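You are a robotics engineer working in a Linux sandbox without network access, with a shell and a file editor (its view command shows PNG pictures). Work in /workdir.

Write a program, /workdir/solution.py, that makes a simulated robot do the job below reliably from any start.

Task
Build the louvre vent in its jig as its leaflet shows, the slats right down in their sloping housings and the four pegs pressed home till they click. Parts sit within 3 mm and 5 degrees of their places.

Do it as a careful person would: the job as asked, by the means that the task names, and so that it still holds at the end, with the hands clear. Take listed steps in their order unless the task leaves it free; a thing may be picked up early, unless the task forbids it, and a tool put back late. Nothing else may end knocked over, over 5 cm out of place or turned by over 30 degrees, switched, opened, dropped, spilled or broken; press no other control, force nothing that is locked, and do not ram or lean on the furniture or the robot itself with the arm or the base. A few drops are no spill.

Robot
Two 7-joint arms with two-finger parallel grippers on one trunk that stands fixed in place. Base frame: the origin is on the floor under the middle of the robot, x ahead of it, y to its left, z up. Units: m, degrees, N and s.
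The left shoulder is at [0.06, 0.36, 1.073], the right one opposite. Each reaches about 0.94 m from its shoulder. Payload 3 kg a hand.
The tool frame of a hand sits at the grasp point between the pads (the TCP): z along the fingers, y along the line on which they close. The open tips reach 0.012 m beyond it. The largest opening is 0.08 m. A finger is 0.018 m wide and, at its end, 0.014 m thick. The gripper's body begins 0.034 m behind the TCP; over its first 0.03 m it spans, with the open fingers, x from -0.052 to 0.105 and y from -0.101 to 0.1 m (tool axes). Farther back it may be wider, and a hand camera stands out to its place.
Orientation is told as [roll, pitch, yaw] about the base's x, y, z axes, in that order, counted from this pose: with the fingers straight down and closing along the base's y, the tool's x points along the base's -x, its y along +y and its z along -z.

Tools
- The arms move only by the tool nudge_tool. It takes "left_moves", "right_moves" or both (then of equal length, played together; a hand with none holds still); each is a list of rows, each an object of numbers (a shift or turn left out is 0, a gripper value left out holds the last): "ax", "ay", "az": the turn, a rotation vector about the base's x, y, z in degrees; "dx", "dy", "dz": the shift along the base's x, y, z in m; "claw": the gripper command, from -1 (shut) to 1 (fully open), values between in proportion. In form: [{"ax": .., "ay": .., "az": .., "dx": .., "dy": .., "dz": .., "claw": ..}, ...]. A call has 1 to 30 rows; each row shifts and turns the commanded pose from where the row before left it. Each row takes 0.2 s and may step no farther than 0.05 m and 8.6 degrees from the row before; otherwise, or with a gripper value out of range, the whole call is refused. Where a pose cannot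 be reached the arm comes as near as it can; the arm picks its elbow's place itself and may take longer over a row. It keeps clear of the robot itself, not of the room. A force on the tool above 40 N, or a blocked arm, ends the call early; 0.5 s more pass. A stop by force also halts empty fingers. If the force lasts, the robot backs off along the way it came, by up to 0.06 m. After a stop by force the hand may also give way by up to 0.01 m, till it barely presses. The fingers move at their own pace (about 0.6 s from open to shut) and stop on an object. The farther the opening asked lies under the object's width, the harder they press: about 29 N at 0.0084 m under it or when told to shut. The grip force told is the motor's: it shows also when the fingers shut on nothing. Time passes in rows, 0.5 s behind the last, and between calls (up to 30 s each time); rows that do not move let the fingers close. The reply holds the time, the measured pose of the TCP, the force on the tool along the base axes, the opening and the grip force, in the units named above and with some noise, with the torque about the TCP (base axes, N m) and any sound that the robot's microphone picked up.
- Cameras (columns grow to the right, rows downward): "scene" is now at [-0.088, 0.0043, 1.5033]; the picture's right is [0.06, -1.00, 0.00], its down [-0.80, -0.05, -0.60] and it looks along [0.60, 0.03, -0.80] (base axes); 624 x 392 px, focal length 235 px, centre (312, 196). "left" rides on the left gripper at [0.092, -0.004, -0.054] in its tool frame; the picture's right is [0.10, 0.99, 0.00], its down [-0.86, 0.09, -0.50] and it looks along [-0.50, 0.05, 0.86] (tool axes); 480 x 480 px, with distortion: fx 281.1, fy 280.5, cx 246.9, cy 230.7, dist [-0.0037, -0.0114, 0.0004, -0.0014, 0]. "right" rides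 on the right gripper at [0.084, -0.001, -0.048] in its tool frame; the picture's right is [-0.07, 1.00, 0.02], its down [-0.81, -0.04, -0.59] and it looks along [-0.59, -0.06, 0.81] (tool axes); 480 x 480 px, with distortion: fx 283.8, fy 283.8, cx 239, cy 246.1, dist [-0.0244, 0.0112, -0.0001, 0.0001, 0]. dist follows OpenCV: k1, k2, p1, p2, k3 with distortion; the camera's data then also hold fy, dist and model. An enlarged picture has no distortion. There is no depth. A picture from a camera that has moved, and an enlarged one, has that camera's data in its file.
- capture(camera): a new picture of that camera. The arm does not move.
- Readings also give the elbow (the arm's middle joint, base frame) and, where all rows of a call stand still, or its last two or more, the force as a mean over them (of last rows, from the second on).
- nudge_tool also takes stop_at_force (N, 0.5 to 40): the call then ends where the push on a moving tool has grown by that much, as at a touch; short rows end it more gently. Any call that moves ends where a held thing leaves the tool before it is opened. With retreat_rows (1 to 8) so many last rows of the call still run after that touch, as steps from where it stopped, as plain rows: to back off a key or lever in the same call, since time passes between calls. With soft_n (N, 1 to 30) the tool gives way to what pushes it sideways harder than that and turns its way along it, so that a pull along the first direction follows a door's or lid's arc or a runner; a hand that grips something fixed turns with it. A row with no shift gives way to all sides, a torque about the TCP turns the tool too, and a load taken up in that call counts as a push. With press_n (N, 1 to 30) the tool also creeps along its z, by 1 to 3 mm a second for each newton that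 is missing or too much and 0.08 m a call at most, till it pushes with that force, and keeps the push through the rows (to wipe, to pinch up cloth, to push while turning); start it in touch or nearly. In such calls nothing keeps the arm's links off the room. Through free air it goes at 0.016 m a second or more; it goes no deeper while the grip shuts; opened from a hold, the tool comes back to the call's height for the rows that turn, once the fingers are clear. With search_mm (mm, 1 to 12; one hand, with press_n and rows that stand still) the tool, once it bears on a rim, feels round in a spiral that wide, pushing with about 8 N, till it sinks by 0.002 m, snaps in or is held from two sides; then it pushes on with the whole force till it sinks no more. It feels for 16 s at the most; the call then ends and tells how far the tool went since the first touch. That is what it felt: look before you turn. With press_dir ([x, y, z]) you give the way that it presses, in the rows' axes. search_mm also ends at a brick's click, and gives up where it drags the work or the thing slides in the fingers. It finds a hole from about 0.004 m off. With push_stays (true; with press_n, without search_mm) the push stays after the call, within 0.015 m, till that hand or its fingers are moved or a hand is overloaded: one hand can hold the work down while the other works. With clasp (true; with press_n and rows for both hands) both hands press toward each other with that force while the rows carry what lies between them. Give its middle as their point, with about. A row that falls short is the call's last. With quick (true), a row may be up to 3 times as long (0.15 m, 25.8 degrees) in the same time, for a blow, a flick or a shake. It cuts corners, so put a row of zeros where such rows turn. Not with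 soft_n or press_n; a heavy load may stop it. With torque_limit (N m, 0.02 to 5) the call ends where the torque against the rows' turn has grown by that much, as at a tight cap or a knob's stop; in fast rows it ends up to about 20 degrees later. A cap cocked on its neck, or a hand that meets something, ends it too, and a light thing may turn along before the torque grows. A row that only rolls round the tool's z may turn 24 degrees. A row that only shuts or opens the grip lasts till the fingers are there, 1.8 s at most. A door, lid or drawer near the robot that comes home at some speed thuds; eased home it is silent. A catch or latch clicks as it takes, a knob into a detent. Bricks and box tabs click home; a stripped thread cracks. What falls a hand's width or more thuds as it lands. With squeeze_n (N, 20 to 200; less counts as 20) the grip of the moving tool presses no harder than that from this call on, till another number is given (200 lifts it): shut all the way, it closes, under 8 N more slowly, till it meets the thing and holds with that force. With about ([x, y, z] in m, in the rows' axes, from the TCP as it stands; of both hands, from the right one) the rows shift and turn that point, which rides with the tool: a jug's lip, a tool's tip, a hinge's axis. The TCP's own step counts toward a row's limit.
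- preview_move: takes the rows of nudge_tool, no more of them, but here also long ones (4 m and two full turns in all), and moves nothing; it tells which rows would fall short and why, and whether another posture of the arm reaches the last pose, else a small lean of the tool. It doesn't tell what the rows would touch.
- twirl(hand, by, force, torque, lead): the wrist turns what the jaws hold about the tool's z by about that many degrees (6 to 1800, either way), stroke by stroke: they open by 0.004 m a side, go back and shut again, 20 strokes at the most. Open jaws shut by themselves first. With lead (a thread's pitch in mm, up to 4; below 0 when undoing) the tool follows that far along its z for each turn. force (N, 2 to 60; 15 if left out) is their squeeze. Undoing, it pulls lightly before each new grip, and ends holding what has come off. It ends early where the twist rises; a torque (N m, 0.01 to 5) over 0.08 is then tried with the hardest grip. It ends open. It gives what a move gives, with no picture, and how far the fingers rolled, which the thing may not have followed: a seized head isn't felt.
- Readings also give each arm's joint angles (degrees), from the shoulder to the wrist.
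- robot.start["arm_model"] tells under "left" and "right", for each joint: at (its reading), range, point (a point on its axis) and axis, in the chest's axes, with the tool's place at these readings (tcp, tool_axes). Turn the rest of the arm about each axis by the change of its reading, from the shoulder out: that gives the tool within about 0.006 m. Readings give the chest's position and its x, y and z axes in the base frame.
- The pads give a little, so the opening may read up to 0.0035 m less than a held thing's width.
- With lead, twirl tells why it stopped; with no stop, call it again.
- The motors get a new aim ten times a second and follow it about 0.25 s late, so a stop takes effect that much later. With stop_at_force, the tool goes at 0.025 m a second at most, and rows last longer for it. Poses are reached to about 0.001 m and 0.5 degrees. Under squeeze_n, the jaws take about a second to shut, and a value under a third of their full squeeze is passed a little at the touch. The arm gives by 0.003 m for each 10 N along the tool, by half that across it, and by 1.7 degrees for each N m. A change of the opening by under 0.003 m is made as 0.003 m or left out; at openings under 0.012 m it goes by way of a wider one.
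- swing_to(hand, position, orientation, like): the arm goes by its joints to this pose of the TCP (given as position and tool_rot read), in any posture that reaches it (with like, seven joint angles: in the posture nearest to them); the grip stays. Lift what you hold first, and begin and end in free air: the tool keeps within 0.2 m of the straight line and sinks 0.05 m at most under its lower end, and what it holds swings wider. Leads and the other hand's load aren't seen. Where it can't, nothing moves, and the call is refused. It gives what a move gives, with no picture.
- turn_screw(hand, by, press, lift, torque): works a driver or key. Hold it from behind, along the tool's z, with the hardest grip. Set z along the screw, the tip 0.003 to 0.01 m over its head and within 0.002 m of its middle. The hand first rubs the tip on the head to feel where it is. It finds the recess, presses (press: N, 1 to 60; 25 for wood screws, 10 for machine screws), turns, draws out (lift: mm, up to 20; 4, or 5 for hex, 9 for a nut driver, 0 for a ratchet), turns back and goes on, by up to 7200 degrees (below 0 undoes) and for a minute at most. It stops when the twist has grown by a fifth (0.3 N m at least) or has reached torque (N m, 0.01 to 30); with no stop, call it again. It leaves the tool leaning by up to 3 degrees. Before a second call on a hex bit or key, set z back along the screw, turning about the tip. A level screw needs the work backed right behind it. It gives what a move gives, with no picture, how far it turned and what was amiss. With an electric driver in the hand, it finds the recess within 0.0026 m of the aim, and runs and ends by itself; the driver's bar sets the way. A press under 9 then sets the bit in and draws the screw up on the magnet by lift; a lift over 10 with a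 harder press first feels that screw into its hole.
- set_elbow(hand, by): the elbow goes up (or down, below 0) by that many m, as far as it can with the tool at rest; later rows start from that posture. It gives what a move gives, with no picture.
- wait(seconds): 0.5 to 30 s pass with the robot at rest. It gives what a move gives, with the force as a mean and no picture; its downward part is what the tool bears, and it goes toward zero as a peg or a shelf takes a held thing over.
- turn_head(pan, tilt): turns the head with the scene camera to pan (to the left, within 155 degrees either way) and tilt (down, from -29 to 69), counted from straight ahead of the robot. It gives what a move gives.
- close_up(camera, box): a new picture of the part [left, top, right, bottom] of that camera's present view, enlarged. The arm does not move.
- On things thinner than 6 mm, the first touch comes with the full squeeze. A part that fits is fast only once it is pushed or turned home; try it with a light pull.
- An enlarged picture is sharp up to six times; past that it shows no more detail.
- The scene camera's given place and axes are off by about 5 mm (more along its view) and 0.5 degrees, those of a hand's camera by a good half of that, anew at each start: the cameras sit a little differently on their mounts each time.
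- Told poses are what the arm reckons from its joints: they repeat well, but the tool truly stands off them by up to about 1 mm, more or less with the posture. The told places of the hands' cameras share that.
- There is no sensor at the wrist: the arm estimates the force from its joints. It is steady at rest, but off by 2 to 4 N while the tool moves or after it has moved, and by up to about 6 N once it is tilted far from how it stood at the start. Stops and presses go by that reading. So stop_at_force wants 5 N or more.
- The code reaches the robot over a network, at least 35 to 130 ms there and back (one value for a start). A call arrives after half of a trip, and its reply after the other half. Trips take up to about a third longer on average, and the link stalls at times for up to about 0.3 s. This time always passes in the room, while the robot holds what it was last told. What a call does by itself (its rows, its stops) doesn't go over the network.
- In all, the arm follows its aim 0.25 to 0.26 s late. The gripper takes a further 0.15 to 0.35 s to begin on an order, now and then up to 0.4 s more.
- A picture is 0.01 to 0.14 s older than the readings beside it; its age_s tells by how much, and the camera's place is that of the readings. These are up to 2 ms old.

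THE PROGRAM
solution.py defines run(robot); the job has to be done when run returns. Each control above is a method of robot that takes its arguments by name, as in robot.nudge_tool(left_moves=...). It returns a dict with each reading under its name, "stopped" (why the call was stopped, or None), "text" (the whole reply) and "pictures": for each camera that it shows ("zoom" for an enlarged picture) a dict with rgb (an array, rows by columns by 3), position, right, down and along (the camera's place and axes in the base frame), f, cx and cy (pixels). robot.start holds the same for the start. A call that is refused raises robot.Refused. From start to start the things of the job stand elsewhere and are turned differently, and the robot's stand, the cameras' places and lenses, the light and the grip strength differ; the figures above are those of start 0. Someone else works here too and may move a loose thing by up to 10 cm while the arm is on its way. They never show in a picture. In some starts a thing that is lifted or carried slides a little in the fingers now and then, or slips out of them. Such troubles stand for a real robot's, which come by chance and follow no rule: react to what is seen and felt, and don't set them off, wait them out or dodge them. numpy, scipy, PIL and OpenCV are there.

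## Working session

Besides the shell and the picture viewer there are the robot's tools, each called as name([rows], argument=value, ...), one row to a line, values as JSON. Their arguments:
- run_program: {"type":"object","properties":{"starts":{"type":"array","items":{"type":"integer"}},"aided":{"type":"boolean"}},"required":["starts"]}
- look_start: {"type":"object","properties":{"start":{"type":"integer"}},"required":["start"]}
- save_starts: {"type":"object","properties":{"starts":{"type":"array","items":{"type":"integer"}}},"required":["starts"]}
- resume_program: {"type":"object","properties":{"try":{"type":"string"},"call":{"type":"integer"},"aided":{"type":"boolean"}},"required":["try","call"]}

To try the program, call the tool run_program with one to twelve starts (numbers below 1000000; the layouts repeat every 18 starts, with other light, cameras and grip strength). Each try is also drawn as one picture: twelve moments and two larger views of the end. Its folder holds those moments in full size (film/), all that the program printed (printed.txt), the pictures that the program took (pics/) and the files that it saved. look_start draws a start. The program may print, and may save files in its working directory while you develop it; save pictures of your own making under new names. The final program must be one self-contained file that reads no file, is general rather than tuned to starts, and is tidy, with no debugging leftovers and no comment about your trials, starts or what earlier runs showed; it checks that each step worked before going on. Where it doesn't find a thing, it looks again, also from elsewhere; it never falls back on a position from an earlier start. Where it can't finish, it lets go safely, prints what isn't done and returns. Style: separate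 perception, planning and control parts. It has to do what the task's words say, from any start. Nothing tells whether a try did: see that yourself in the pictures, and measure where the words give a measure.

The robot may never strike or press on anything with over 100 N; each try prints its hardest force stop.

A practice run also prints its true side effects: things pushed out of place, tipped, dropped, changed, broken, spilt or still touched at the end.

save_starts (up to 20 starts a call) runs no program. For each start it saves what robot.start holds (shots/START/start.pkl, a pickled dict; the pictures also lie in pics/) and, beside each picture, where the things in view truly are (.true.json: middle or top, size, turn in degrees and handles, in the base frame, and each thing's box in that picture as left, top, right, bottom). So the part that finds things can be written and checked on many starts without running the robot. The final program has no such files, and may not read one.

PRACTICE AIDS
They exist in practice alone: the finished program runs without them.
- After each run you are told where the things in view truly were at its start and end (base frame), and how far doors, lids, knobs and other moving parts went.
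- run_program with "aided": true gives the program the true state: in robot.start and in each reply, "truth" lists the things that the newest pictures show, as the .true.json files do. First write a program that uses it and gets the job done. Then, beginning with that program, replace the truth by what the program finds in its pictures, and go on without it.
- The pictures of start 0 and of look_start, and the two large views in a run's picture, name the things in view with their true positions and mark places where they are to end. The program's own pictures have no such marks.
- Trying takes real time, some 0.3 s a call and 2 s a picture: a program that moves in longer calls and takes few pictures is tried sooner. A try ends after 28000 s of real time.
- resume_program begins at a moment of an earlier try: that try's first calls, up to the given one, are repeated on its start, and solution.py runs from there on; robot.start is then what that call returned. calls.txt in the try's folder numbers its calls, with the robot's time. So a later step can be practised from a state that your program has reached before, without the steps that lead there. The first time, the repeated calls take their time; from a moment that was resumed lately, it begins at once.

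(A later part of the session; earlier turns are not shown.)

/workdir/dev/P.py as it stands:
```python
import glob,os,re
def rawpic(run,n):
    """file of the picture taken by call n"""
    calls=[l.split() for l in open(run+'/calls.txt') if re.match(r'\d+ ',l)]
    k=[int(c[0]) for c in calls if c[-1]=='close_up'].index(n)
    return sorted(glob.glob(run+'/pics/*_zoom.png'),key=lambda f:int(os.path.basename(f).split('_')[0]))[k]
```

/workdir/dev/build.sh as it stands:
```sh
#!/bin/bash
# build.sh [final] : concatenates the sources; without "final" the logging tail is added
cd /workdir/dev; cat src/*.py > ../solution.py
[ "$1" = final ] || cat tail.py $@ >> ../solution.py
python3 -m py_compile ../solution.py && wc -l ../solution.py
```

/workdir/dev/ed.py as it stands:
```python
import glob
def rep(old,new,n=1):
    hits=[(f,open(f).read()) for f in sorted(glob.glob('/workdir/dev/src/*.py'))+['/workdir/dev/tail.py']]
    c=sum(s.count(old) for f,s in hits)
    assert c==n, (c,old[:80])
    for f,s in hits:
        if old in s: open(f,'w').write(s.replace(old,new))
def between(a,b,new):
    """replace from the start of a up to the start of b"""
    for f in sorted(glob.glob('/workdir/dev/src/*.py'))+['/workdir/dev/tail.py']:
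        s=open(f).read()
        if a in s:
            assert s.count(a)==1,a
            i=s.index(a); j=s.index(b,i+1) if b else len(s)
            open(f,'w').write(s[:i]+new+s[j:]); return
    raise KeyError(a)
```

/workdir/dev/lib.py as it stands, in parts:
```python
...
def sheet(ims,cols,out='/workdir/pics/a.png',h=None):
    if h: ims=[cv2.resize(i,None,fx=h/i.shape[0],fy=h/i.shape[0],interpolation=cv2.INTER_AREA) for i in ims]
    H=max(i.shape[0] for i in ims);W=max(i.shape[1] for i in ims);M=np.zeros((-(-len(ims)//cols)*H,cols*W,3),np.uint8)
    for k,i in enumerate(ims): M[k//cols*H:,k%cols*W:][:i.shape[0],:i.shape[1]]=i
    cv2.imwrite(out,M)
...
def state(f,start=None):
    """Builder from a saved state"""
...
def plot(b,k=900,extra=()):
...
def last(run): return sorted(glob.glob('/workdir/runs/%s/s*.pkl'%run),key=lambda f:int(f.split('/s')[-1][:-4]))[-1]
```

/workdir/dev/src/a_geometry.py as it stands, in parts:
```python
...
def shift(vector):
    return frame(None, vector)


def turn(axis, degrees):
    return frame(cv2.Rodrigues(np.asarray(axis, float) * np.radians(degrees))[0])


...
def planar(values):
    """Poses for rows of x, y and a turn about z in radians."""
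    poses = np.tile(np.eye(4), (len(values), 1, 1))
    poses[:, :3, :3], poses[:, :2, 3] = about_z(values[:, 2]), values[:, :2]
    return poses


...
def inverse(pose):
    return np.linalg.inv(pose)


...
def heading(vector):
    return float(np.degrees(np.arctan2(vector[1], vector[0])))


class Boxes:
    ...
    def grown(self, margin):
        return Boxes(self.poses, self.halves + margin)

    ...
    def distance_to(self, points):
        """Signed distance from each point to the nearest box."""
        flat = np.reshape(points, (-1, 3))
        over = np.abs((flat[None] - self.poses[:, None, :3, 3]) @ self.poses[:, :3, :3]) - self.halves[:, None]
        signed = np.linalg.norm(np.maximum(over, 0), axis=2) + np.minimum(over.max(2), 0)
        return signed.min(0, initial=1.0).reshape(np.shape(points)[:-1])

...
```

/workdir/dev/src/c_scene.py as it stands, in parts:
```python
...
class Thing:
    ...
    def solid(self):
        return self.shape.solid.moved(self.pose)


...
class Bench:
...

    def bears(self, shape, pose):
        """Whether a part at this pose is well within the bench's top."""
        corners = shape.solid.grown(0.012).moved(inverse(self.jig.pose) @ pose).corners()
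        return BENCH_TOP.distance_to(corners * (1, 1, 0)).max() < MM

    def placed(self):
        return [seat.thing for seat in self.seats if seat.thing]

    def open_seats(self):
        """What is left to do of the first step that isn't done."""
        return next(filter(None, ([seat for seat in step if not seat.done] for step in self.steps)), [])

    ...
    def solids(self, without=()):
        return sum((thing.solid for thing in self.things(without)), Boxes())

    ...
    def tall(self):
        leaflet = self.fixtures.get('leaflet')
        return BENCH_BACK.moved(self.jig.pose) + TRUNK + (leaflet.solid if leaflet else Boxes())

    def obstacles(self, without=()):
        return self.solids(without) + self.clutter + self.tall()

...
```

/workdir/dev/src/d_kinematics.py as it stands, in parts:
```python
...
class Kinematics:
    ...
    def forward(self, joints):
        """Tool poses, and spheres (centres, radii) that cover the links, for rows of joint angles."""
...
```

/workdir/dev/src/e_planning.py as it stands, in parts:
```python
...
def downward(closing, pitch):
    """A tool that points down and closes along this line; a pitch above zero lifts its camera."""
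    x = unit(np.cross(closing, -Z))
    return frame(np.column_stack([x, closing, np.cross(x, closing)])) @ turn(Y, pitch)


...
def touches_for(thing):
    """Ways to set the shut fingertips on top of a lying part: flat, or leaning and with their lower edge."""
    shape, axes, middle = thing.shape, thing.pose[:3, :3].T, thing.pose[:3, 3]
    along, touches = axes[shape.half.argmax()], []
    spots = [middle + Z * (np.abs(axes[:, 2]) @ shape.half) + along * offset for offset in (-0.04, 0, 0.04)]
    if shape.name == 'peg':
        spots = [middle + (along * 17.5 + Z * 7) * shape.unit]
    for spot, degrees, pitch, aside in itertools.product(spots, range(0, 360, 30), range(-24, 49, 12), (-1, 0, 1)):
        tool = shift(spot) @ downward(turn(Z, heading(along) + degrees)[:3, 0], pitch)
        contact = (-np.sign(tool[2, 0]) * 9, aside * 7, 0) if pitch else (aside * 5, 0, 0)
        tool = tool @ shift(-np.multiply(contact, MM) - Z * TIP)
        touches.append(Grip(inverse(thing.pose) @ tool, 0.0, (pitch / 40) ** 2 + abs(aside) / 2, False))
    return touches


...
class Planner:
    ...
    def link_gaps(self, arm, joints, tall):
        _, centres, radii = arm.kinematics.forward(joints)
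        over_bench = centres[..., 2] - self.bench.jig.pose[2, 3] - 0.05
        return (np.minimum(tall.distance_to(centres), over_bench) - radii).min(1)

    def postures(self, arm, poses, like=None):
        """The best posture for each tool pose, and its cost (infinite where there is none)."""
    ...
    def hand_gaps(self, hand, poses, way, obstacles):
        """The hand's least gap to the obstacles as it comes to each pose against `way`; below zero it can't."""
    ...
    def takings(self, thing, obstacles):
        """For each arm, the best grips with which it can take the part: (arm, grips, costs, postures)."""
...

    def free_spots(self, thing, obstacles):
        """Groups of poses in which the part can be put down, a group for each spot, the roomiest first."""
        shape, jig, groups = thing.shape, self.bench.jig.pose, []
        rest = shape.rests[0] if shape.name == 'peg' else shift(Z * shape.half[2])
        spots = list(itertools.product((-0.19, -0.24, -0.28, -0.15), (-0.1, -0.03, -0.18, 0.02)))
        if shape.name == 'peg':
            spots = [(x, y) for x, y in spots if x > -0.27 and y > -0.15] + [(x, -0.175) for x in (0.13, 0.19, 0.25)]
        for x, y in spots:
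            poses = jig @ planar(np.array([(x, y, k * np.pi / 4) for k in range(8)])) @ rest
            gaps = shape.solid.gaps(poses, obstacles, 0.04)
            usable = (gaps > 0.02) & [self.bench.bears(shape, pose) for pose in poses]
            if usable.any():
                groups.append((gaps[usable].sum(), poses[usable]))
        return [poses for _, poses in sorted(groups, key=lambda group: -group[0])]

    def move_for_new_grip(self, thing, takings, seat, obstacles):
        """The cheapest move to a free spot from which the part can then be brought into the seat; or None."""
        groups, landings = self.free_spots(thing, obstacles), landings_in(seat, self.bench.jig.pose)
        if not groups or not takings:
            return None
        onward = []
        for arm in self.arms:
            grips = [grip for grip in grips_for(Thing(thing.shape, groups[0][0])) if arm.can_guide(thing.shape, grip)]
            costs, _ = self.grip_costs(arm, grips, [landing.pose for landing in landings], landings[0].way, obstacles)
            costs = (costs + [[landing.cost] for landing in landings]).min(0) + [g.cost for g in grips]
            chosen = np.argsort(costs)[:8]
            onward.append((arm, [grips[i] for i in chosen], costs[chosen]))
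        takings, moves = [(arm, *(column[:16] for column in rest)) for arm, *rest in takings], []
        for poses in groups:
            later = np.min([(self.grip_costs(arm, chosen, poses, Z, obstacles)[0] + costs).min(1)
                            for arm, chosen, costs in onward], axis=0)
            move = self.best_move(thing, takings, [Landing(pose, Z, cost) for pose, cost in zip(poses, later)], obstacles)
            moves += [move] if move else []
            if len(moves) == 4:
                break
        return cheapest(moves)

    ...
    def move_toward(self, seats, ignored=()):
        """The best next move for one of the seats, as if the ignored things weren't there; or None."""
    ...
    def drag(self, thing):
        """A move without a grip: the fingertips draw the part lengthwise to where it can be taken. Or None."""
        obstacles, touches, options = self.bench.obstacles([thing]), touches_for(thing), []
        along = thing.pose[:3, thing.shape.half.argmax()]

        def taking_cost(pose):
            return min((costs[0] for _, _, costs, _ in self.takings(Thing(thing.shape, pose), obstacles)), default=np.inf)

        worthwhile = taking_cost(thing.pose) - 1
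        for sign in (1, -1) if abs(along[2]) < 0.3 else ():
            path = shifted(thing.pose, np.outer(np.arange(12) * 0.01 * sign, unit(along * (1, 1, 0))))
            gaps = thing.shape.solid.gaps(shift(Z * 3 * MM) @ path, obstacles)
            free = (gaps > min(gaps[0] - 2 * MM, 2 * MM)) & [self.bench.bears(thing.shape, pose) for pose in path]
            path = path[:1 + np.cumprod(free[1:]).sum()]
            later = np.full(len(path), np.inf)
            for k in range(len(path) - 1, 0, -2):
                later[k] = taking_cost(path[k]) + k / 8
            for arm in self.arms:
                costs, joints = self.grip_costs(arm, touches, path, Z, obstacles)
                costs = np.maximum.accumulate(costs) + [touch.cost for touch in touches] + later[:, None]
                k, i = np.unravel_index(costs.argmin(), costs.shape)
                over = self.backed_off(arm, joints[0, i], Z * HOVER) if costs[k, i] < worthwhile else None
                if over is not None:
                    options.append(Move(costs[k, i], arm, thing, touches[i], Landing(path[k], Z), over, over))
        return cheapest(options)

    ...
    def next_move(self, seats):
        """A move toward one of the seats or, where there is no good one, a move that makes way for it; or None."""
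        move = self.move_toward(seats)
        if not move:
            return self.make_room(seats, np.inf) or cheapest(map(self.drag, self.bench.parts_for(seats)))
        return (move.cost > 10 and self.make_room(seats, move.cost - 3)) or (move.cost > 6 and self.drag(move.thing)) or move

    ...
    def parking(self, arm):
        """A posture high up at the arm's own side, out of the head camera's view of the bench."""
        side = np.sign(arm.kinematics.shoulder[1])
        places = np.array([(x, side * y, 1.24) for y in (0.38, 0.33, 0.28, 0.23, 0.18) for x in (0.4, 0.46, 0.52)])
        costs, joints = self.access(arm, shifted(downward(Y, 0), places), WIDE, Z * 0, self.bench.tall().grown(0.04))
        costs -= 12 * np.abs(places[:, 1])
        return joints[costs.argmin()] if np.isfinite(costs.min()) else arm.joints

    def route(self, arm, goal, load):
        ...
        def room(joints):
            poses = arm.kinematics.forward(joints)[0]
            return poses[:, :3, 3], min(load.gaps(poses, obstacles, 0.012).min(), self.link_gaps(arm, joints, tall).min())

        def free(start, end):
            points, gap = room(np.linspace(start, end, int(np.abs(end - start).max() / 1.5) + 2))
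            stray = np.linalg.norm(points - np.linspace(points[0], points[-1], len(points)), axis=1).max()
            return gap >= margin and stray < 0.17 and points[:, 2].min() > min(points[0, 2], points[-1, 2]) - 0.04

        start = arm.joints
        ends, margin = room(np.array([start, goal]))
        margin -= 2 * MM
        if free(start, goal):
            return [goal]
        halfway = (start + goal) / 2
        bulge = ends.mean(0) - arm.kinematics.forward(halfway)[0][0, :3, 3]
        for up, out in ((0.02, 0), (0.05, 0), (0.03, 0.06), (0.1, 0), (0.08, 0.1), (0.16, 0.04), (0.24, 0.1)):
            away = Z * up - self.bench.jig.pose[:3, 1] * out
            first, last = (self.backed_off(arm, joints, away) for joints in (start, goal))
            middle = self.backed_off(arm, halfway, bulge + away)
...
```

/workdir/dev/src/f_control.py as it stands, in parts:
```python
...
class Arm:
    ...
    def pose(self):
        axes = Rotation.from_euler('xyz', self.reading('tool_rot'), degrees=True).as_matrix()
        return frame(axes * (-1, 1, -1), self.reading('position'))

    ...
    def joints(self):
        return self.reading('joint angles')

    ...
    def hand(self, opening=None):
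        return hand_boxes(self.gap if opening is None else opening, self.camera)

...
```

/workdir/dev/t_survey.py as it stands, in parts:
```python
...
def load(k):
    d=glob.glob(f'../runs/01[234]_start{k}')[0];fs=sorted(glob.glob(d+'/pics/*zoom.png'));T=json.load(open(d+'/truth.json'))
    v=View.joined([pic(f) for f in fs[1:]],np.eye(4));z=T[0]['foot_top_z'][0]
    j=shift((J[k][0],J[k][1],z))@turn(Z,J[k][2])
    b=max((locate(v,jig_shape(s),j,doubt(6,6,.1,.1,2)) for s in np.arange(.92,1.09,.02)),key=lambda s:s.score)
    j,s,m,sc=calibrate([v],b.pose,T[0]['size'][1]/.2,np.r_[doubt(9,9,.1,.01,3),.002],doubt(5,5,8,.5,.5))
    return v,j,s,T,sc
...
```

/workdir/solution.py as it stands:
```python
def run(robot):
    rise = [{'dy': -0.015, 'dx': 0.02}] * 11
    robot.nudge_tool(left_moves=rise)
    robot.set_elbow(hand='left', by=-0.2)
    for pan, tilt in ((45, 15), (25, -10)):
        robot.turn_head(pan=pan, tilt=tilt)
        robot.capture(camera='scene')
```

```bash
cd /workdir/dev; python3 - <<'E'
from ed import *
rep("""            return poses[:, :3, 3], min(load.gaps(poses, obstacles, 0.012).min(), self.link_gaps(arm, joints, tall).min())""",
"""            gaps = load.gaps(poses, obstacles, 0.012).min(), self.link_gaps(arm, joints, tall).min(initial=0.015)
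            return poses[:, :3, 3], np.array(gaps)""")
rep("""            points, gap = room(np.linspace""","""            points, gaps = room(np.linspace""")
rep("return gap >= margin and stray","return (gaps >= margins).all() and stray")
rep("""        ends, margin = room(np.array([start, goal]))
        margin -= 2 * MM""","""        ends, margins = room(np.array([start, goal]))
        margins -= 2 * MM""")
E
./R <<'E'
b=state(last('022_start6'));B=b.bench;P=b.planner;t=B.loose[0];ob=B.obstacles([t]);G=touches_for(t)
poses=np.array([t.pose@g.pose for g in G])
for arm in b.arms:
    gaps=P.hand_gaps(arm.hand(EASE),poses,Z,ob);c,_=P.postures(arm,poses);print(arm.side,(gaps>0).sum(),np.isfinite(c).sum(),np.sort(gaps[np.isfinite(c)])[-4:])
    i=np.argmax(np.where(np.isfinite(c),gaps,-1));h=arm.hand(EASE);print(inverse(B.jig.pose)@poses[i],c[i],[[round(1000*h[[k]].gaps(poses[i],o)[0]) for k in range(len(h.poses))] for o in (B.clutter,B.solids([t]))])
b=state('../runs/022_start3/s081.pkl');B=b.bench;P=b.planner
for t in B.loose:
    if t.shape.name=='rail':
        ob=B.obstacles([t]);T=P.takings(t,ob);print((inverse(B.jig.pose)@t.pose)[:3,3],[(a.side,C[0]) for a,G,C,J in T],len(P.free_spots(t,ob)),P.move_toward(B.open_seats(),[t]) is not None)
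cv2.imwrite('../pics/a.png',plot(b))
E
```

```text
left 11 0 []
[[-0.184  0.98   0.082  0.317]
 [ 0.895  0.201 -0.398 -0.14 ]
 [-0.407  0.    -0.914  0.029]
 [ 0.     0.     0.     1.   ]] inf [[30, 25, 30, 14, 11, -10, -9, -4, 7, 4, 4, 5, 11, -3], [30, 30, 30, 15, 12, 26, 25, 25, 24, 16, 14, 11, 10, 29]]
right 16 8 [-0.005 -0.005 -0.004 -0.004]
[[ 0.792  0.201  0.576  0.309]
 [ 0.163 -0.98   0.118 -0.138]
 [ 0.588 -0.    -0.809  0.029]
 [ 0.     0.     0.     1.   ]] 3.501521647185773 [[30, 30, 30, 30, 26, -5, 5, 8, 20, -3, 6, 9, 21, 30], [30, 30, 4, 5, 5, 26, 26, 26, 27, 7, 2, -2, 4, 30]]
[ 0.024 -0.165  0.021] [('left', np.float64(0.014593620784470587)), ('right', np.float64(0.48811341098580163))] 0 True
[-0.163 -0.078  0.02 ] [('left', np.float64(0.019564072637599548)), ('right', np.float64(0.42723483043394606))] 8 False
```

View /workdir/pics/a.png

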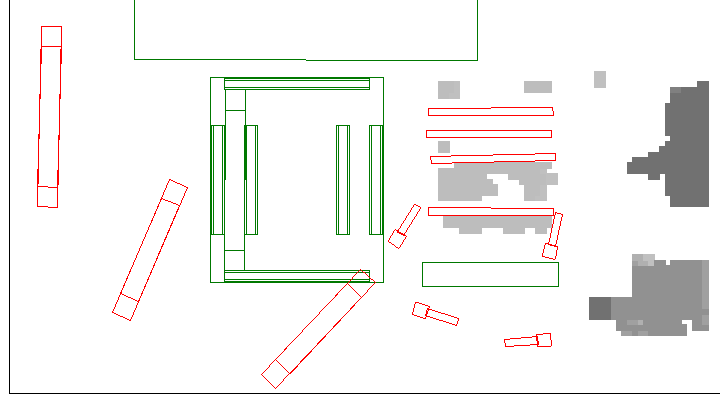

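```bash
cd /workdir/dev; python3 - <<'E'
from ed import *
between("    def bears(self","    def placed(self","""    def bears(self, shape, poses):
        \"\"\"For each pose, whether a part there is well within the bench's top.\"\"\"
        local = inverse(self.jig.pose) @ poses
        corners = shape.solid.grown(0.01).corners().reshape(-1, 3) @ local[:, :3, :3].transpose(0, 2, 1)
        return BENCH_TOP.distance_to((corners + local[:, None, :3, 3]) * (1, 1, 0)).max(1) < MM

""")
rep("[self.bench.bears(thing.shape, pose) for pose in path]","self.bench.bears(thing.shape, path)")
between("    def free_spots(self","    def move_for_new_grip(",'''    def free_spots(self, thing, obstacles):
        """Groups of poses in which the part can be put down, a group for each spot, roomy and near ones first."""
        shape, jig, groups = thing.shape, self.bench.jig.pose, []
        rest = shape.rests[0] if shape.name == 'peg' else shift(Z * shape.half[2])
        spots = np.array(list(itertools.product(np.arange(-0.28, 0.27, 0.02), np.arange(-0.19, 0.08, 0.02))))
        if shape.name == 'peg':
            spots = spots[(spots[:, 0] > -0.25) & (spots[:, 1] > -0.18)]
        poses = jig @ planar(np.array([(x, y, k * np.pi / 4) for x, y in spots for k in range(8)])) @ rest
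        gaps = shape.solid.gaps(poses, obstacles + thing.solid, 0.04)
        room = (gaps * (gaps > 0.014) * self.bench.bears(shape, poses)).reshape(-1, 8) / 0.04
        away = np.linalg.norm(poses[::8, :3, 3] - thing.pose[:3, 3], axis=1)
        merit = np.where(room.any(1), room.max(1) + room.mean(1) - 2 * away, -np.inf)
        while len(groups) < 10 and np.isfinite(merit.max()):
            best = merit.argmax()
            groups.append(poses.reshape(-1, 8, 4, 4)[best, room[best] > 0])
            merit[np.linalg.norm(spots - spots[best], axis=1) < 0.05] = -np.inf
        return groups

''')
between("    spots = [middle + Z * (np.abs(axes[:, 2]) @ shape.half) + along","        tool = shift(spot) @ downward(","""    spots = [(middle + Z * (np.abs(axes[:, 2]) @ shape.half) + along * offset, 0) for offset in (-0.04, 0, 0.04)]
    if shape.name == 'peg':
        spots = [(middle + (along * place + Z * radius) * shape.unit, cost)
                 for place, radius, cost in ((17.5, 7, 0), (0, 4, 0.7), (-11, 4, 1))]
    for (spot, cost), degrees, pitch, aside in itertools.product(spots, range(0, 360, 30), range(-24, 49, 12), (-1, 0, 1)):
""")
rep("0.0, (pitch / 40) ** 2 + abs(aside) / 2","0.0, cost + (pitch / 40) ** 2 + abs(aside) / 2")
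E
cat > /tmp/h.py <<'E'
def show(f,only=None):
    b=state(f);B=b.bench;P=b.planner;H=inverse(B.jig.pose)
    if only is not None: B.loose=[t for t in B.loose if abs((H@t.pose)[0,3]-only)<.012]
    t0=time.time();m=P.next_move(B.open_seats());print('%.1fs'%(time.time()-t0),m and (m.thing.shape.name,m.arm.side,float(round(m.cost,1)),float(round(m.grip.width*1000)),(H@m.thing.pose)[:2,3],(H@m.landing.pose)[:2,3]))
    return b,m
E
cat /tmp/h.py >> lib.py; ./R <<'E'
show(last('022_start6'));show('../runs/022_start6/s503.pkl',.285);show('../runs/022_start3/s081.pkl');show('../runs/022_start3/s576.pkl');show('../runs/022_start3/s517.pkl')
E
```

```text
6.3s ('peg', 'right', 4.6, 0.0, array([ 0.292, -0.142]), array([ 0.184, -0.164]))
9.3s ('peg', 'right', 3.9, 0.0, array([ 0.285, -0.14 ]), array([ 0.211, -0.191]))
0.7s ('rail', 'left', 0.1, 22.0, array([ 0.024, -0.165]), array([-0.14, -0.19]))
8.5s ('peg', 'left', 5.4, 0.0, array([ 0.286, -0.063]), array([0.307, 0.025]))
10.8s ('peg', 'left', 2.8, 0.0, array([ 0.256, -0.179]), array([ 0.147, -0.187]))
```

```bash
cd /workdir/dev; sed -i 's|taking_cost(path\[k\]) + k / 8|taking_cost(path[k]) + k / 5|' src/e_planning.py; ./build.sh
```

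```text
2105 ../solution.py
```

run_program(starts=[0,1,5,7,8,9], aided=true)

```text
start 0: the program ran to its end; ended at 216 s after 163 calls; force stops 0; side effects: none; picture: runs/024_start0/film.png
truly, at the start (base frame, m): left stile middle [0.363, 0.069, 0.738], turned -18.0 degrees; lapped rail middle [0.387, -0.118, 0.738], turned -5.0 degrees; right stile middle [0.282, 0.158, 0.738], turned -4.0 degrees; lapped rail middle [0.784, 0.027, 0.738], turned -179.0 degrees; cedar slat middle [0.781, 0.088, 0.742], turned 7.0 degrees; cedar slat middle [0.78, 0.127, 0.742], turned 4.0 degrees; cedar slat middle [0.776, 0.155, 0.742], turned 4.0 degrees; cedar slat middle [0.773, 0.198, 0.742], turned 4.0 degrees; oak peg middle [0.562, -0.076, 0.724], turned -112.0 degrees; oak peg middle [0.744, -0.072, 0.724], turned -97.0 degrees; oak peg middle [0.818, -0.034, 0.724], turned 103.0 degrees; oak peg middle [0.843, -0.099, 0.724], turned -110.0 degrees; louvre vent leaflet middle [0.551, 0.309, 0.854], turned 4.0 degrees; manifold leaflet middle [0.537, 0.531, 0.854], turned -176.0 degrees
truly, at the end (base frame, m): left stile middle [0.496, 0.086, 0.75], turned 4.0 degrees; lapped rail middle [0.387, -0.118, 0.738], turned -5.0 degrees; right stile middle [0.634, 0.095, 0.75], turned 4.0 degrees; lapped rail middle [0.784, 0.027, 0.738], turned -179.0 degrees; cedar slat middle [0.781, 0.088, 0.742], turned 7.0 degrees; cedar slat middle [0.78, 0.127, 0.742], turned 4.0 degrees; cedar slat middle [0.776, 0.155, 0.742], turned 4.0 degrees; cedar slat middle [0.773, 0.198, 0.742], turned 4.0 degrees; oak peg middle [0.562, -0.076, 0.724], turned -112.0 degrees; oak peg middle [0.744, -0.072, 0.724], turned -97.0 degrees; oak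 peg middle [0.818, -0.034, 0.724], turned 103.0 degrees; oak peg middle [0.843, -0.099, 0.724], turned -110.0 degrees; louvre vent leaflet middle [0.551, 0.309, 0.854], turned 4.0 degrees
Trying again: the left arm finds no free way.
Trying again: the left arm finds no free way.
Trying again: the left arm finds no free way.
Trying again: the left arm finds no free way.
Trying again: the left arm finds no free way.
Trying again: the left arm finds no free way.
Stopped: the left arm finds no free way.
Not done: slat 4, slat 3, slat 2, slat 1, back rail, front rail, back right peg, back left peg, front right peg, front left peg.

start 1: the program ran to its end; ended at 114 s after 114 calls; force stops 0; side effects: none; picture: runs/024_start1/film.png
truly, at the start (base frame, m): left stile middle [0.62, -0.001, 0.736], turned -99.0 degrees; lapped rail middle [0.444, -0.05, 0.736], turned -18.0 degrees; right stile middle [0.298, 0.12, 0.736], turned 7.0 degrees; lapped rail middle [0.364, 0.121, 0.736], turned -84.0 degrees; cedar slat middle [0.787, 0.155, 0.74], turned 9.0 degrees; cedar slat middle [0.781, 0.199, 0.74], turned 9.0 degrees; cedar slat middle [0.774, 0.243, 0.74], turned 9.0 degrees; cedar slat middle [0.767, 0.287, 0.74], turned 9.0 degrees; oak peg middle [0.703, 0.035, 0.722], turned -23.0 degrees; oak peg middle [0.711, 0.104, 0.722], turned -70.0 degrees; oak peg middle [0.847, 0.063, 0.722], turned 31.0 degrees; oak peg middle [0.873, 0.132, 0.722], turned 125.0 degrees; louvre vent leaflet middle [0.536, 0.376, 0.85], turned 9.0 degrees; manifold leaflet middle [0.502, 0.596, 0.85], turned -171.0 degrees
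truly, at the end (base frame, m): left stile middle [0.62, -0.001, 0.736], turned -99.0 degrees; lapped rail middle [0.444, -0.05, 0.736], turned -18.0 degrees; right stile middle [0.298, 0.12, 0.736], turned 7.0 degrees; lapped rail middle [0.364, 0.121, 0.736], turned -84.0 degrees; cedar slat middle [0.787, 0.155, 0.74], turned 9.0 degrees; cedar slat middle [0.781, 0.199, 0.74], turned 9.0 degrees; cedar slat middle [0.774, 0.243, 0.74], turned 9.0 degrees; cedar slat middle [0.767, 0.287, 0.74], turned 9.0 degrees; oak peg middle [0.703, 0.035, 0.722], turned -23.0 degrees; oak peg middle [0.711, 0.104, 0.722], turned -70.0 degrees; oak peg middle [0.847, 0.063, 0.722], turned 31.0 degrees; oak peg middle [0.873, 0.132, 0.722], turned 125.0 degrees; louvre vent leaflet middle [0.536, 0.376, 0.85], turned 9.0 degrees
Trying again: the left arm finds no free way.
Trying again: the left arm finds no free way.
Trying again: the left arm finds no free way.
Trying again: the left arm finds no free way.
Trying again: the left arm finds no free way.
Trying again: the left arm finds no free way.
Trying again: the left arm finds no free way.
Trying again: the left arm finds no free way.
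Stopped: the left arm finds no free way.
Not done: left stile, right stile, slat 4, slat 3, slat 2, slat 1, back rail, front rail, back right peg, back left peg, front right peg, front left peg.

start 5: the program ran to its end; ended at 10 s after 6 calls; force stops 0; side effects: none; picture: runs/024_start5/film.png
truly, at the start (base frame, m): left stile middle [0.393, 0.102, 0.746], turned 9.0 degrees; lapped rail middle [0.504, -0.048, 0.746], turned 21.0 degrees; right stile middle [0.323, 0.043, 0.746], turned -165.0 degrees; lapped rail middle [0.669, -0.044, 0.747], turned -52.0 degrees; cedar slat middle [0.778, 0.117, 0.75], turned 7.0 degrees; cedar slat middle [0.773, 0.161, 0.75], turned 7.0 degrees; cedar slat middle [0.767, 0.204, 0.75], turned 7.0 degrees; cedar slat middle [0.761, 0.247, 0.75], turned 7.0 degrees; oak peg middle [0.756, -0.029, 0.732], turned 160.0 degrees; oak peg middle [0.835, -0.009, 0.732], turned 166.0 degrees; oak peg middle [0.849, 0.029, 0.732], turned 4.0 degrees; oak peg middle [0.882, 0.14, 0.732], turned -98.0 degrees; louvre vent leaflet middle [0.541, 0.344, 0.861], turned 8.0 degrees; manifold leaflet middle [0.503, 0.562, 0.861], turned -173.0 degrees
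truly, at the end (base frame, m): left stile middle [0.393, 0.102, 0.746], turned 9.0 degrees; lapped rail middle [0.504, -0.048, 0.746], turned 21.0 degrees; right stile middle [0.323, 0.043, 0.746], turned -165.0 degrees; lapped rail middle [0.669, -0.044, 0.747], turned -52.0 degrees; cedar slat middle [0.778, 0.117, 0.75], turned 7.0 degrees; cedar slat middle [0.773, 0.161, 0.75], turned 7.0 degrees; cedar slat middle [0.767, 0.204, 0.75], turned 7.0 degrees; cedar slat middle [0.761, 0.247, 0.75], turned 7.0 degrees; oak peg middle [0.756, -0.029, 0.732], turned 160.0 degrees; oak peg middle [0.835, -0.009, 0.732], turned 166.0 degrees; oak peg middle [0.849, 0.029, 0.732], turned 4.0 degrees; oak peg middle [0.882, 0.14, 0.732], turned -98.0 degrees; louvre vent leaflet middle [0.541, 0.344, 0.861], turned 8.0 degrees
Stopped: the left arm finds no free way.
Not done: left stile, right stile, slat 4, slat 3, slat 2, slat 1, back rail, front rail, back right peg, back left peg, front right peg, front left peg.

start 7: the program ran to its end; ended at 2050 s after 1456 calls; force stops 0; side effects: none; picture: runs/024_start7/film.png
truly, at the start (base frame, m): left stile middle [0.453, 0.109, 0.735], turned 168.0 degrees; lapped rail middle [0.363, -0.067, 0.735], turned -32.0 degrees; right stile middle [0.341, 0.161, 0.735], turned 177.0 degrees; lapped rail middle [0.662, -0.083, 0.735], turned 178.0 degrees; cedar slat middle [0.816, 0.061, 0.739], turned -2.0 degrees; cedar slat middle [0.818, 0.123, 0.739], turned -4.0 degrees; cedar slat middle [0.819, 0.149, 0.739], turned -2.0 degrees; cedar slat middle [0.821, 0.193, 0.739], turned -2.0 degrees; oak peg middle [0.682, -0.037, 0.721], turned -107.0 degrees; oak peg middle [0.742,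 -0.032, 0.721], turned 89.0 degrees; oak peg middle [0.812, -0.075, 0.721], turned -91.0 degrees; oak peg middle [0.867, 0.016, 0.721], turned -54.0 degrees; louvre vent leaflet middle [0.61, 0.323, 0.85], turned -2.0 degrees; manifold leaflet middle [0.618, 0.546, 0.85], turned 178.0 degrees; brass bathroom bolt middle [0.925, -0.044, 0.737], turned -14.0 degrees
truly, at the end (base frame, m): left stile middle [0.532, 0.107, 0.747], turned -2.0 degrees; lapped rail middle [0.607, 0.198, 0.756], turned -2.0 degrees; right stile middle [0.673, 0.102, 0.747], turned -2.0 degrees; lapped rail middle [0.596, -0.085, 0.735], turned 178.0 degrees; cedar slat middle [0.606, 0.155, 0.75], turned -2.0 degrees; cedar slat middle [0.602, 0.087, 0.75], turned -2.0 degrees; cedar slat middle [0.604, 0.121, 0.75], turned -2.0 degrees; cedar slat middle [0.601, 0.053, 0.75], turned 178.0 degrees; oak peg middle [0.682, -0.037, 0.721], turned -107.0 degrees; oak peg middle [0.742, -0.032, 0.721], turned 89.0 degrees; oak peg middle [0.812, -0.075, 0.721], turned -91.0 degrees; oak peg middle [0.867, 0.016, 0.721], turned -54.0 degrees
Trying again: the slat did not come up freely.
Trying again: the slat 1 still stands 45.1 mm proud.
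Trying again: the back rail is not seen in its seat.
Trying again: the back rail does not go in.
Trying again: the back rail does not go in.
Trying again: the back rail does not go in.
Trying again: the back rail does not go in.
Trying again: the back rail does not go in.
Trying again: the back rail does not go in.
Trying again: the back rail does not go in.
Stopped: the back rail does not go in.
Not done: back rail, front rail, back right peg, back left peg, front right peg, front left peg.

start 8: the program ran to its end; ended at 964 s after 680 calls; force stops 0; side effects: none; picture: runs/024_start8/film.png
truly, at the start (base frame, m): left stile middle [0.521, -0.013, 0.741], turned -47.0 degrees; lapped rail middle [0.476, -0.107, 0.741], turned 44.0 degrees; right stile middle [0.535, 0.135, 0.741], turned 146.0 degrees; lapped rail middle [0.588, -0.214, 0.741], turned -46.0 degrees; cedar slat middle [0.779, -0.284, 0.744], turned -48.0 degrees; cedar slat middle [0.812, -0.248, 0.744], turned -57.0 degrees; cedar slat middle [0.84, -0.229, 0.744], turned -48.0 degrees; cedar slat middle [0.87, -0.202, 0.744], turned -48.0 degrees; oak peg middle [0.614, -0.377, 0.727], turned -111.0 degrees; oak peg middle [0.868, -0.402, 0.727], turned -100.0 degrees; oak peg middle [0.714, -0.462, 0.727], turned -177.0 degrees; oak peg middle [0.761, -0.417, 0.727], turned -117.0 degrees
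truly, at the end (base frame, m): left stile middle [0.615, -0.055, 0.752], turned -48.0 degrees; lapped rail middle [0.595, -0.16, 0.752], turned -48.0 degrees; right stile middle [0.702, -0.152, 0.752], turned -48.0 degrees; lapped rail middle [0.721, -0.046, 0.752], turned -48.0 degrees; cedar slat middle [0.694, -0.072, 0.755], turned -48.0 degrees; cedar slat middle [0.67, -0.093, 0.755], turned 132.0 degrees; cedar slat middle [0.647, -0.114, 0.755], turned 132.0 degrees; cedar slat middle [0.624, -0.135, 0.755], turned 132.0 degrees; oak peg middle [0.765, -0.095, 0.761], turned -96.0 degrees; oak peg middle [0.552, -0.111, 0.761], turned 91.0 degrees; oak peg middle [0.678, 0.002, 0.761], turned 143.0 degrees; oak peg middle [0.64, -0.209, 0.761], turned -59.0 degrees
Trying again: the slat did not come up freely.
The louvre vent is built.

start 9: the program ran to its end; ended at 154 s after 143 calls; force stops 0; side effects: none; picture: runs/024_start9/film.png
truly, at the start (base frame, m): left stile middle [0.427, 0.223, 0.74], turned 11.0 degrees; lapped rail middle [0.389, 0.083, 0.74], turned -17.0 degrees; right stile middle [0.272, 0.269, 0.74], turned -161.0 degrees; lapped rail middle [0.584, 0.073, 0.74], turned -18.0 degrees; cedar slat middle [0.773, 0.228, 0.744], turned 2.0 degrees; cedar slat middle [0.772, 0.274, 0.744], turned 2.0 degrees; cedar slat middle [0.77, 0.32, 0.744], turned 2.0 degrees; cedar slat middle [0.769, 0.366, 0.744], turned 2.0 degrees; oak peg middle [0.687, 0.118, 0.725], turned -143.0 degrees; oak peg middle [0.733, 0.063, 0.725], turned -84.0 degrees; oak peg middle [0.835, 0.094, 0.725], turned -73.0 degrees; oak peg middle [0.808, 0.192, 0.725], turned -70.0 degrees; louvre vent leaflet middle [0.55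, 0.479, 0.851], turned 2.0 degrees; manifold leaflet middle [0.552, 0.706, 0.851], turned 179.0 degrees; brass bathroom bolt middle [0.911, 0.142, 0.741], turned 2.0 degrees
truly, at the end (base frame, m): left stile middle [0.483, 0.258, 0.753], turned 2.0 degrees; lapped rail middle [0.389, 0.083, 0.74], turned -17.0 degrees; right stile middle [0.272, 0.269, 0.74], turned -161.0 degrees; lapped rail middle [0.584, 0.073, 0.74], turned -18.0 degrees; cedar slat middle [0.773, 0.228, 0.744], turned 2.0 degrees; cedar slat middle [0.772, 0.274, 0.744], turned 2.0 degrees; cedar slat middle [0.77, 0.32, 0.744], turned 2.0 degrees; cedar slat middle [0.769, 0.366, 0.744], turned 2.0 degrees; oak peg middle [0.687, 0.118, 0.725], turned -143.0 degrees; oak peg middle [0.733, 0.063, 0.725], turned -84.0 degrees; oak peg middle [0.835, 0.094, 0.725], turned -73.0 degrees; oak peg middle [0.808, 0.192, 0.725], turned -70.0 degrees
Trying again: the right arm finds no free way.
Trying again: the right arm finds no free way.
Trying again: the right arm finds no free way.
Trying again: the right arm finds no free way.
Trying again: the right arm finds no free way.
Trying again: the right arm finds no free way.
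Trying again: the right arm finds no free way.
Trying again: the right arm finds no free way.
Stopped: the right arm finds no free way.
Not done: right stile, slat 4, slat 3, slat 2, slat 1, back rail, front rail, back right peg, back left peg, front right peg, front left peg.
```

```bash
cd /workdir/dev; ./R <<'E'
for s in (0,1,9):
    b,m=show(last('024_start%d'%s));P=b.planner;arm=m.arm;B=b.bench
    print(arm.joints.round(),m.over_part.round(),'park',[a.parking.round() for a in b.arms],[a.kinematics.forward(a.parking)[0][0,:3,3] for a in b.arms])
    J=np.linspace(arm.joints,m.over_part,12);tall=P.tall(arm)
    print((P.link_gaps(arm,J,tall)*1000).round(),(arm.hand().gaps(arm.kinematics.forward(J)[0],B.solids()+tall)*1000).round())
E
W=150 ./L 7 | grep -vE "sight|level|take_in" | sed -n '/slat 1 cost/,/does not go/p' | head -40;  W=150 ./L 8 | grep -B3 -A3 SETB
```

```text
2.2s ('slat', 'left', 1.1, 8.0, array([ 0.215, -0.016]), array([0.   , 0.044]))
[-60. -28.  45. 112.  19.  88. -19.] [  33.   58.  -19.   68.   19.   57. -160.] park [array([-64., -29.,  47., 112.,  21.,  89., -21.]), array([  2., -39.,  -4., 130.,  -2.,  89.,  -1.])] [array([0.52, 0.38, 1.24]), array([ 0.4 , -0.38,  1.24])]
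[ 32.  -6. -39. -63. -73. -68. -63. -70. -45. -11.  25.  55.] [30. 30. 30. 30. 30. 30. 30. 30. 30. 30. 30. 30.]
0.2s ('left stile', 'left', 0.6, 23.0, array([ 0.026, -0.167]), array([-0.071,  0.   ]))
[-34. -20.  26. 113.   9.  86. -10.] [  32.   40.    1.  100.   -1.   41. -156.] park [array([-37., -21.,  29., 113.,  10.,  86., -11.]), array([  2., -39.,  -3., 130.,  -2.,  89.,  -1.])] [array([0.52, 0.38, 1.24]), array([ 0.4 , -0.38,  1.24])]
[ 24.  15.  15.  -2. -20. -29. -40. -20.   6.  35.  55.  71.] [30. 30. 30. 30. 30. 30. 30. 30. 30. 30. 30. 30.]
0.1s ('right stile', 'right', 3.0, 23.0, array([-0.285,  0.017]), array([0.073, 0.   ]))
[  2. -39.  -3. 130.  -2.  89.  -1.] [ 67.  58.  15.  64. -25.  82. -22.] park [array([  2., -39.,  -3., 130.,  -2.,  89.,  -1.]), array([  2., -39.,  -3., 130.,  -2.,  89.,  -1.])] [array([0.4 , 0.38, 1.24]), array([ 0.4 , -0.38,  1.24])]
[129. 135. 134. 132. 129. 127. 123.  59. -19.   1.  56.  63.] [30. 30. 30. 30. 30. 30. 30. 30. 30. 30. 30. 30.]
#481 PLAN 6s left slat [-0.24 -0.01] -> slat 1 cost 6.77 grip [-24 0 19] w8 s0 tilts [24 46] rise 24
 #492 take 0.87 [-0.3 -1.4 -0.6 -0.1 -0.1 -0.3] gap 7.6
 #518 inspect slat 1 [64 65 58] out 2.98 [0.6 0.8 1.9 -0.3 0.9 -0.2]
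 #526 inspect slat 1 [61 61 62] out 45.11 [-0.1 0 44.8 -3.9 0 0]
slat 1 felt -0.2 seen 45.1
#526 SETBACK the slat 1 still stands 45.1 mm proud
 #537 inspect slat 1 [52 64] out 2.27 [0.8 0.8 1.8 0 0.4 -0.1]
 #545 inspect slat 1 [62 60 56] out 2.14 [0.4 -0.6 -0.6 0.4 1.2 -0.6]
slat 1 felt 0.1 seen 2.1
#545 PLAN 1s left rail [-0.23 -0.18] -> back rail cost 2.42 grip [11 0 23] w22 s0 tilts [0 7] rise 14
 #554 take 0.94 [0.4 -0.3 0.1 0 0.2 0] gap 22
 #573 inspect failed [55 34]
#573 SETBACK the back rail is not seen in its seat
   #608 swing off [32 1 -1 146 0 48 -1] [23 1 7 146 -1 48 0]
#610 PLAN 0s left rail [0.06 -0.19] -> back rail cost 2.13 grip [11 0 15] w22 s0 tilts [0 7] rise 14
 #619 take 0.94 [-1.4 0 0.3 0 0.3 0.1] gap 22
   #624 nudge_tool row 2 (left hand): F changed by as much as was asked; the c []
   #625 nudge_tool row 2 (left hand): F changed by as much as was asked; the c []
   #628 nudge_tool row 4 (left hand): F changed by as much as was asked; the c []
   #629 nudge_tool row 4 (left hand): F changed by as much as was asked; the c []
   #632 nudge_tool row 2 (left hand): F changed by as much as was asked; the c []
   #633 nudge_tool row 2 (left hand): F changed by as much as was asked; the c []
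   #634 nudge_tool row 2 (left hand): F changed by as much as was asked; the c []
   #637 nudge_tool row 3 (left hand): F changed by as much as was asked; the c []
   #638 nudge_tool row 3 (left hand): F changed by as much as was asked; the c []
   #641 nudge_tool row 2 (left hand): F changed by as much as was asked; the c []
   #642 nudge_tool row 2 (left hand): F changed by as much as was asked; the c []
   #643 nudge_tool row 2 (left hand): F changed by as much as was asked; the c []
   #646 nudge_tool row 3 (left hand): F changed by as much as was asked; the c []
   #647 nudge_tool row 3 (left hand): F changed by as much as was asked; the c []
   #650 nudge_tool row 2 (left hand): F changed by as much as was asked; the c []
   #651 nudge_tool row 2 (left hand): F changed by as much as was asked; the c []
   #652 nudge_tool row 2 (left hand): F changed by as much as was asked; the c []
   #655 nudge_tool row 4 (left hand): F changed by as much as was asked; the c []
   #656 nudge_tool row 4 (left hand): F changed by as much as was asked; the c []
   #659 nudge_tool row 2 (left hand): F changed by as much as was asked; the c []
   #660 nudge_tool row 2 (left hand): F changed by as much as was asked; the c []
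   #661 nudge_tool row 2 (left hand): F changed by as much as was asked; the c []
   #664 nudge_tool row 4 (left hand): F changed by as much as was asked; the c []
   #665 nudge_tool row 3 (left hand): F changed by as much as was asked; the c []
#224 PLAN 1s right slat [0.21 0.02] -> slat 3 cost 2.14 grip [-21 0 15] w7 s0 tilts [0 40] rise 22
   #234 nudge_tool row 4 (right hand): the held thing left the tool; the comma []
 #234 take 0.85 [0.2 0.2 -0.1 0.2 -0.2 -0.1] gap 0
#234 SETBACK the slat did not come up freely
#242 take_in 2s missing {}
#242 PLAN 1s right slat [0.22 0.02] -> slat 3 cost 2.63 grip [-21 0 15] w7 s0 tilts [1 40] rise 22
 #252 take 0.72 [6.1 2.9 0.2 0.5 0.2 2.2] gap 7
```

```bash
cd /workdir/dev; ./T 7 rail 555 600 | cut -c1-150; ./R <<'E'
r='../runs/024_start7'
sheet([cv2.imread(r+'/v%d.jpg'%n) for n in (526,573)]+[cv2.imread(rawpic(r,573))[::-1,::-1]],3)
E
```

```text
#555 rail 0 91 84 y0 t7; #558 rail 0 94 67 y0 t7; #559 rail 0 93 57 y0 t7; #562 rail 0 93 56 y0 t6; #563 rail -1 92 46 y0 t7; #566 rail -1 93 48 y0 t6
```

View /workdir/pics/a.png

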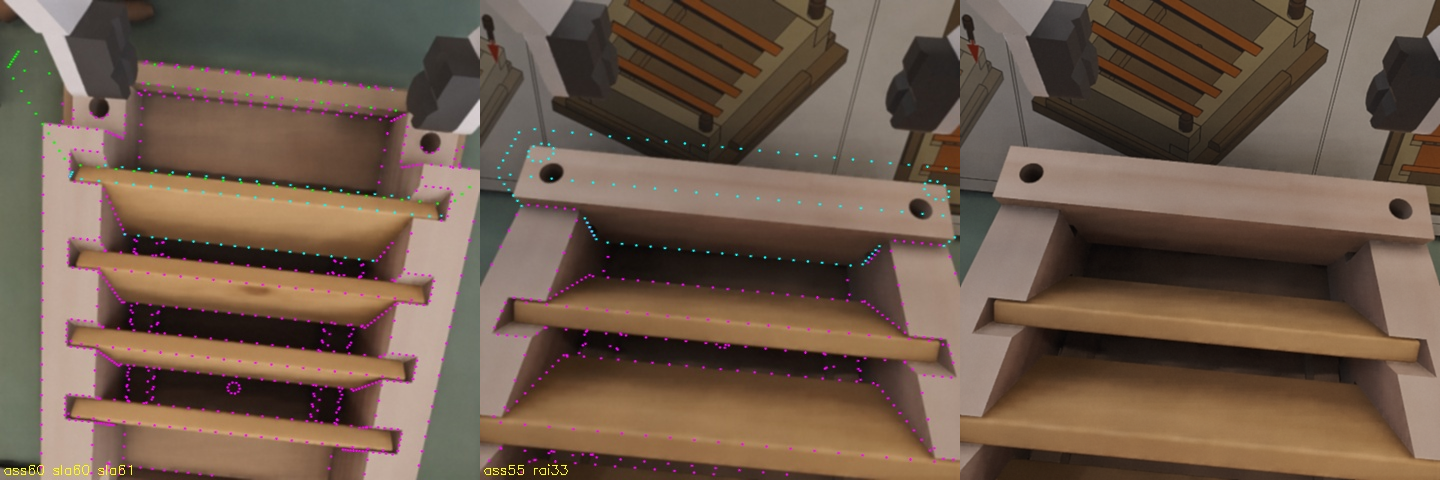

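```bash
cd /workdir/dev; ./R <<'E'
for r in ['024_start%d'%s for s in (0,1,7,8,9)]+['022_start%d'%s for s in (3,4,6)]+['019_start2','019_start13','018_start11']:
    try: b=state(last(r))
    except Exception as e: print(r,'--');continue
    B=b.bench;P=b.planner;seat=B.steps[5][0];u=seat.shape.unit;arm=b.arms[0];L=B.fixtures['leaflet'];o=[]
    for depth,lean,rise in ((10,0,17),(10,2,17),(10,3.5,17),(8,2,17),(8,3.5,17),(10,7,14)):
        pivot = seat.pose[:3, 3] + (Z * 20 - seat.open_side * 11) * u
        pose=B.jig.pose@shift(pivot) @ turn(np.cross(seat.open_side, Z), lean) @ shift(-pivot)@shift(Z*rise*u)@seat.pose
        tool=pose@shift(Z*(20*u-depth*MM+TIP))@downward(Y,0)
        o.append(arm.hand(.027).gaps(tool,L.solid)[0]*1000)
    l=inverse(B.jig.pose)@L.pose
    print(r,round(B.scale,3),round(l[1,3]/u,1),round(heading(l[:3,0]),1),np.round(o,1))
E
for s in 3 4 6; do ./L $s "back rail" | cut -c1-120; done; ./L 8 "back rail"| cut -c1-120
```

```text
024_start0 0.999 126.1 -0.2 [-1.8  2.   4.9  3.1  6.  10.1]
024_start1 1.033 118.6 -0.0 [-7.  -3.1 -0.2 -2.1  0.9  4.9]
024_start7 1.025 123.8 -0.0 [-2.1  1.8  4.7  2.8  5.8  9.8]
024_start8 0.95 135.8 -0.2 [ 3.1  6.9  9.7  7.9 10.8 14.9]
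024_start9 1.062 123.4 0.3 [-0.8  3.1  6.   4.1  7.1 11.1]
022_start3 1.005 136.1 0.3 [ 7.  10.8 13.7 11.8 14.8 18.8]
022_start4 0.974 131.6 -0.3 [ 1.3  5.1  8.   6.2  9.1 13.2]
022_start6 1.018 127.1 0.1 [ 0.   3.8  6.7  4.9  7.8 11.9]
019_start2 1.038 123.6 0.0 [-1.4  2.5  5.4  3.5  6.5 10.5]
019_start13 1.056 122.5 0.0 [-1.3  2.5  5.4  3.6  6.5 10.5]
018_start11 0.946 141.7 -0.5 [ 6.7 10.5 13.3 11.5 14.4 18.5]
/workdir/runs/022_start3
#328 PLAN 1s left rail [-0.16 -0.08] -> back rail cost 1.26 grip [0 0 22] w22 s0 tilts [0 0] rise 13
 #355 inspect back rail [67 76] out 0.72 [-0.3 -0.1 0.6 0.2 0.1 0]
 #363 inspect back rail [67 74] out 0.66 [-0.4 -0.1 0.6 0.2 0 -0.1]
back rail felt 0.7 seen 0.7
/workdir/runs/022_start4
#310 PLAN 1s left rail [-0.11 -0.19] -> back rail cost 2.18 grip [11 0 22] w21 s0 tilts [0 6] rise 14
 #337 inspect back rail [68 73] out 1.03 [0 0.1 0.3 0.3 -0.5 0]
 #345 inspect back rail [68 72] out 1.14 [0.2 0.1 0.3 0.3 -0.5 -0.1]
back rail felt 0.4 seen 1.1
/workdir/runs/022_start6
#329 PLAN 1s left rail [0.05 -0.19] -> back rail cost 2.42 grip [0 0 22] w22 s0 tilts [0 7] rise 14
 #356 inspect back rail [62 83] out 0.26 [0.3 -0.2 0.2 0.2 0 -0.1]
 #364 inspect back rail [64 84] out 0.45 [0.5 -0.1 0.2 0.2 0.1 0]
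back rail felt 0.7 seen 0.5
/workdir/runs/024_start8
#397 PLAN 1s right rail [-0.2 -0.05] -> back rail cost 1.55 grip [0 0 21] w20 s0 tilts [0 2] rise 12
 #424 inspect back rail [62 85] out 0.14 [0.5 0.2 -0.1 0.1 0 0]
 #432 inspect back rail [67 88] out 0.37 [0.7 0.5 0 0.1 0.2 0]
back rail felt 0.6 seen 0.4
```

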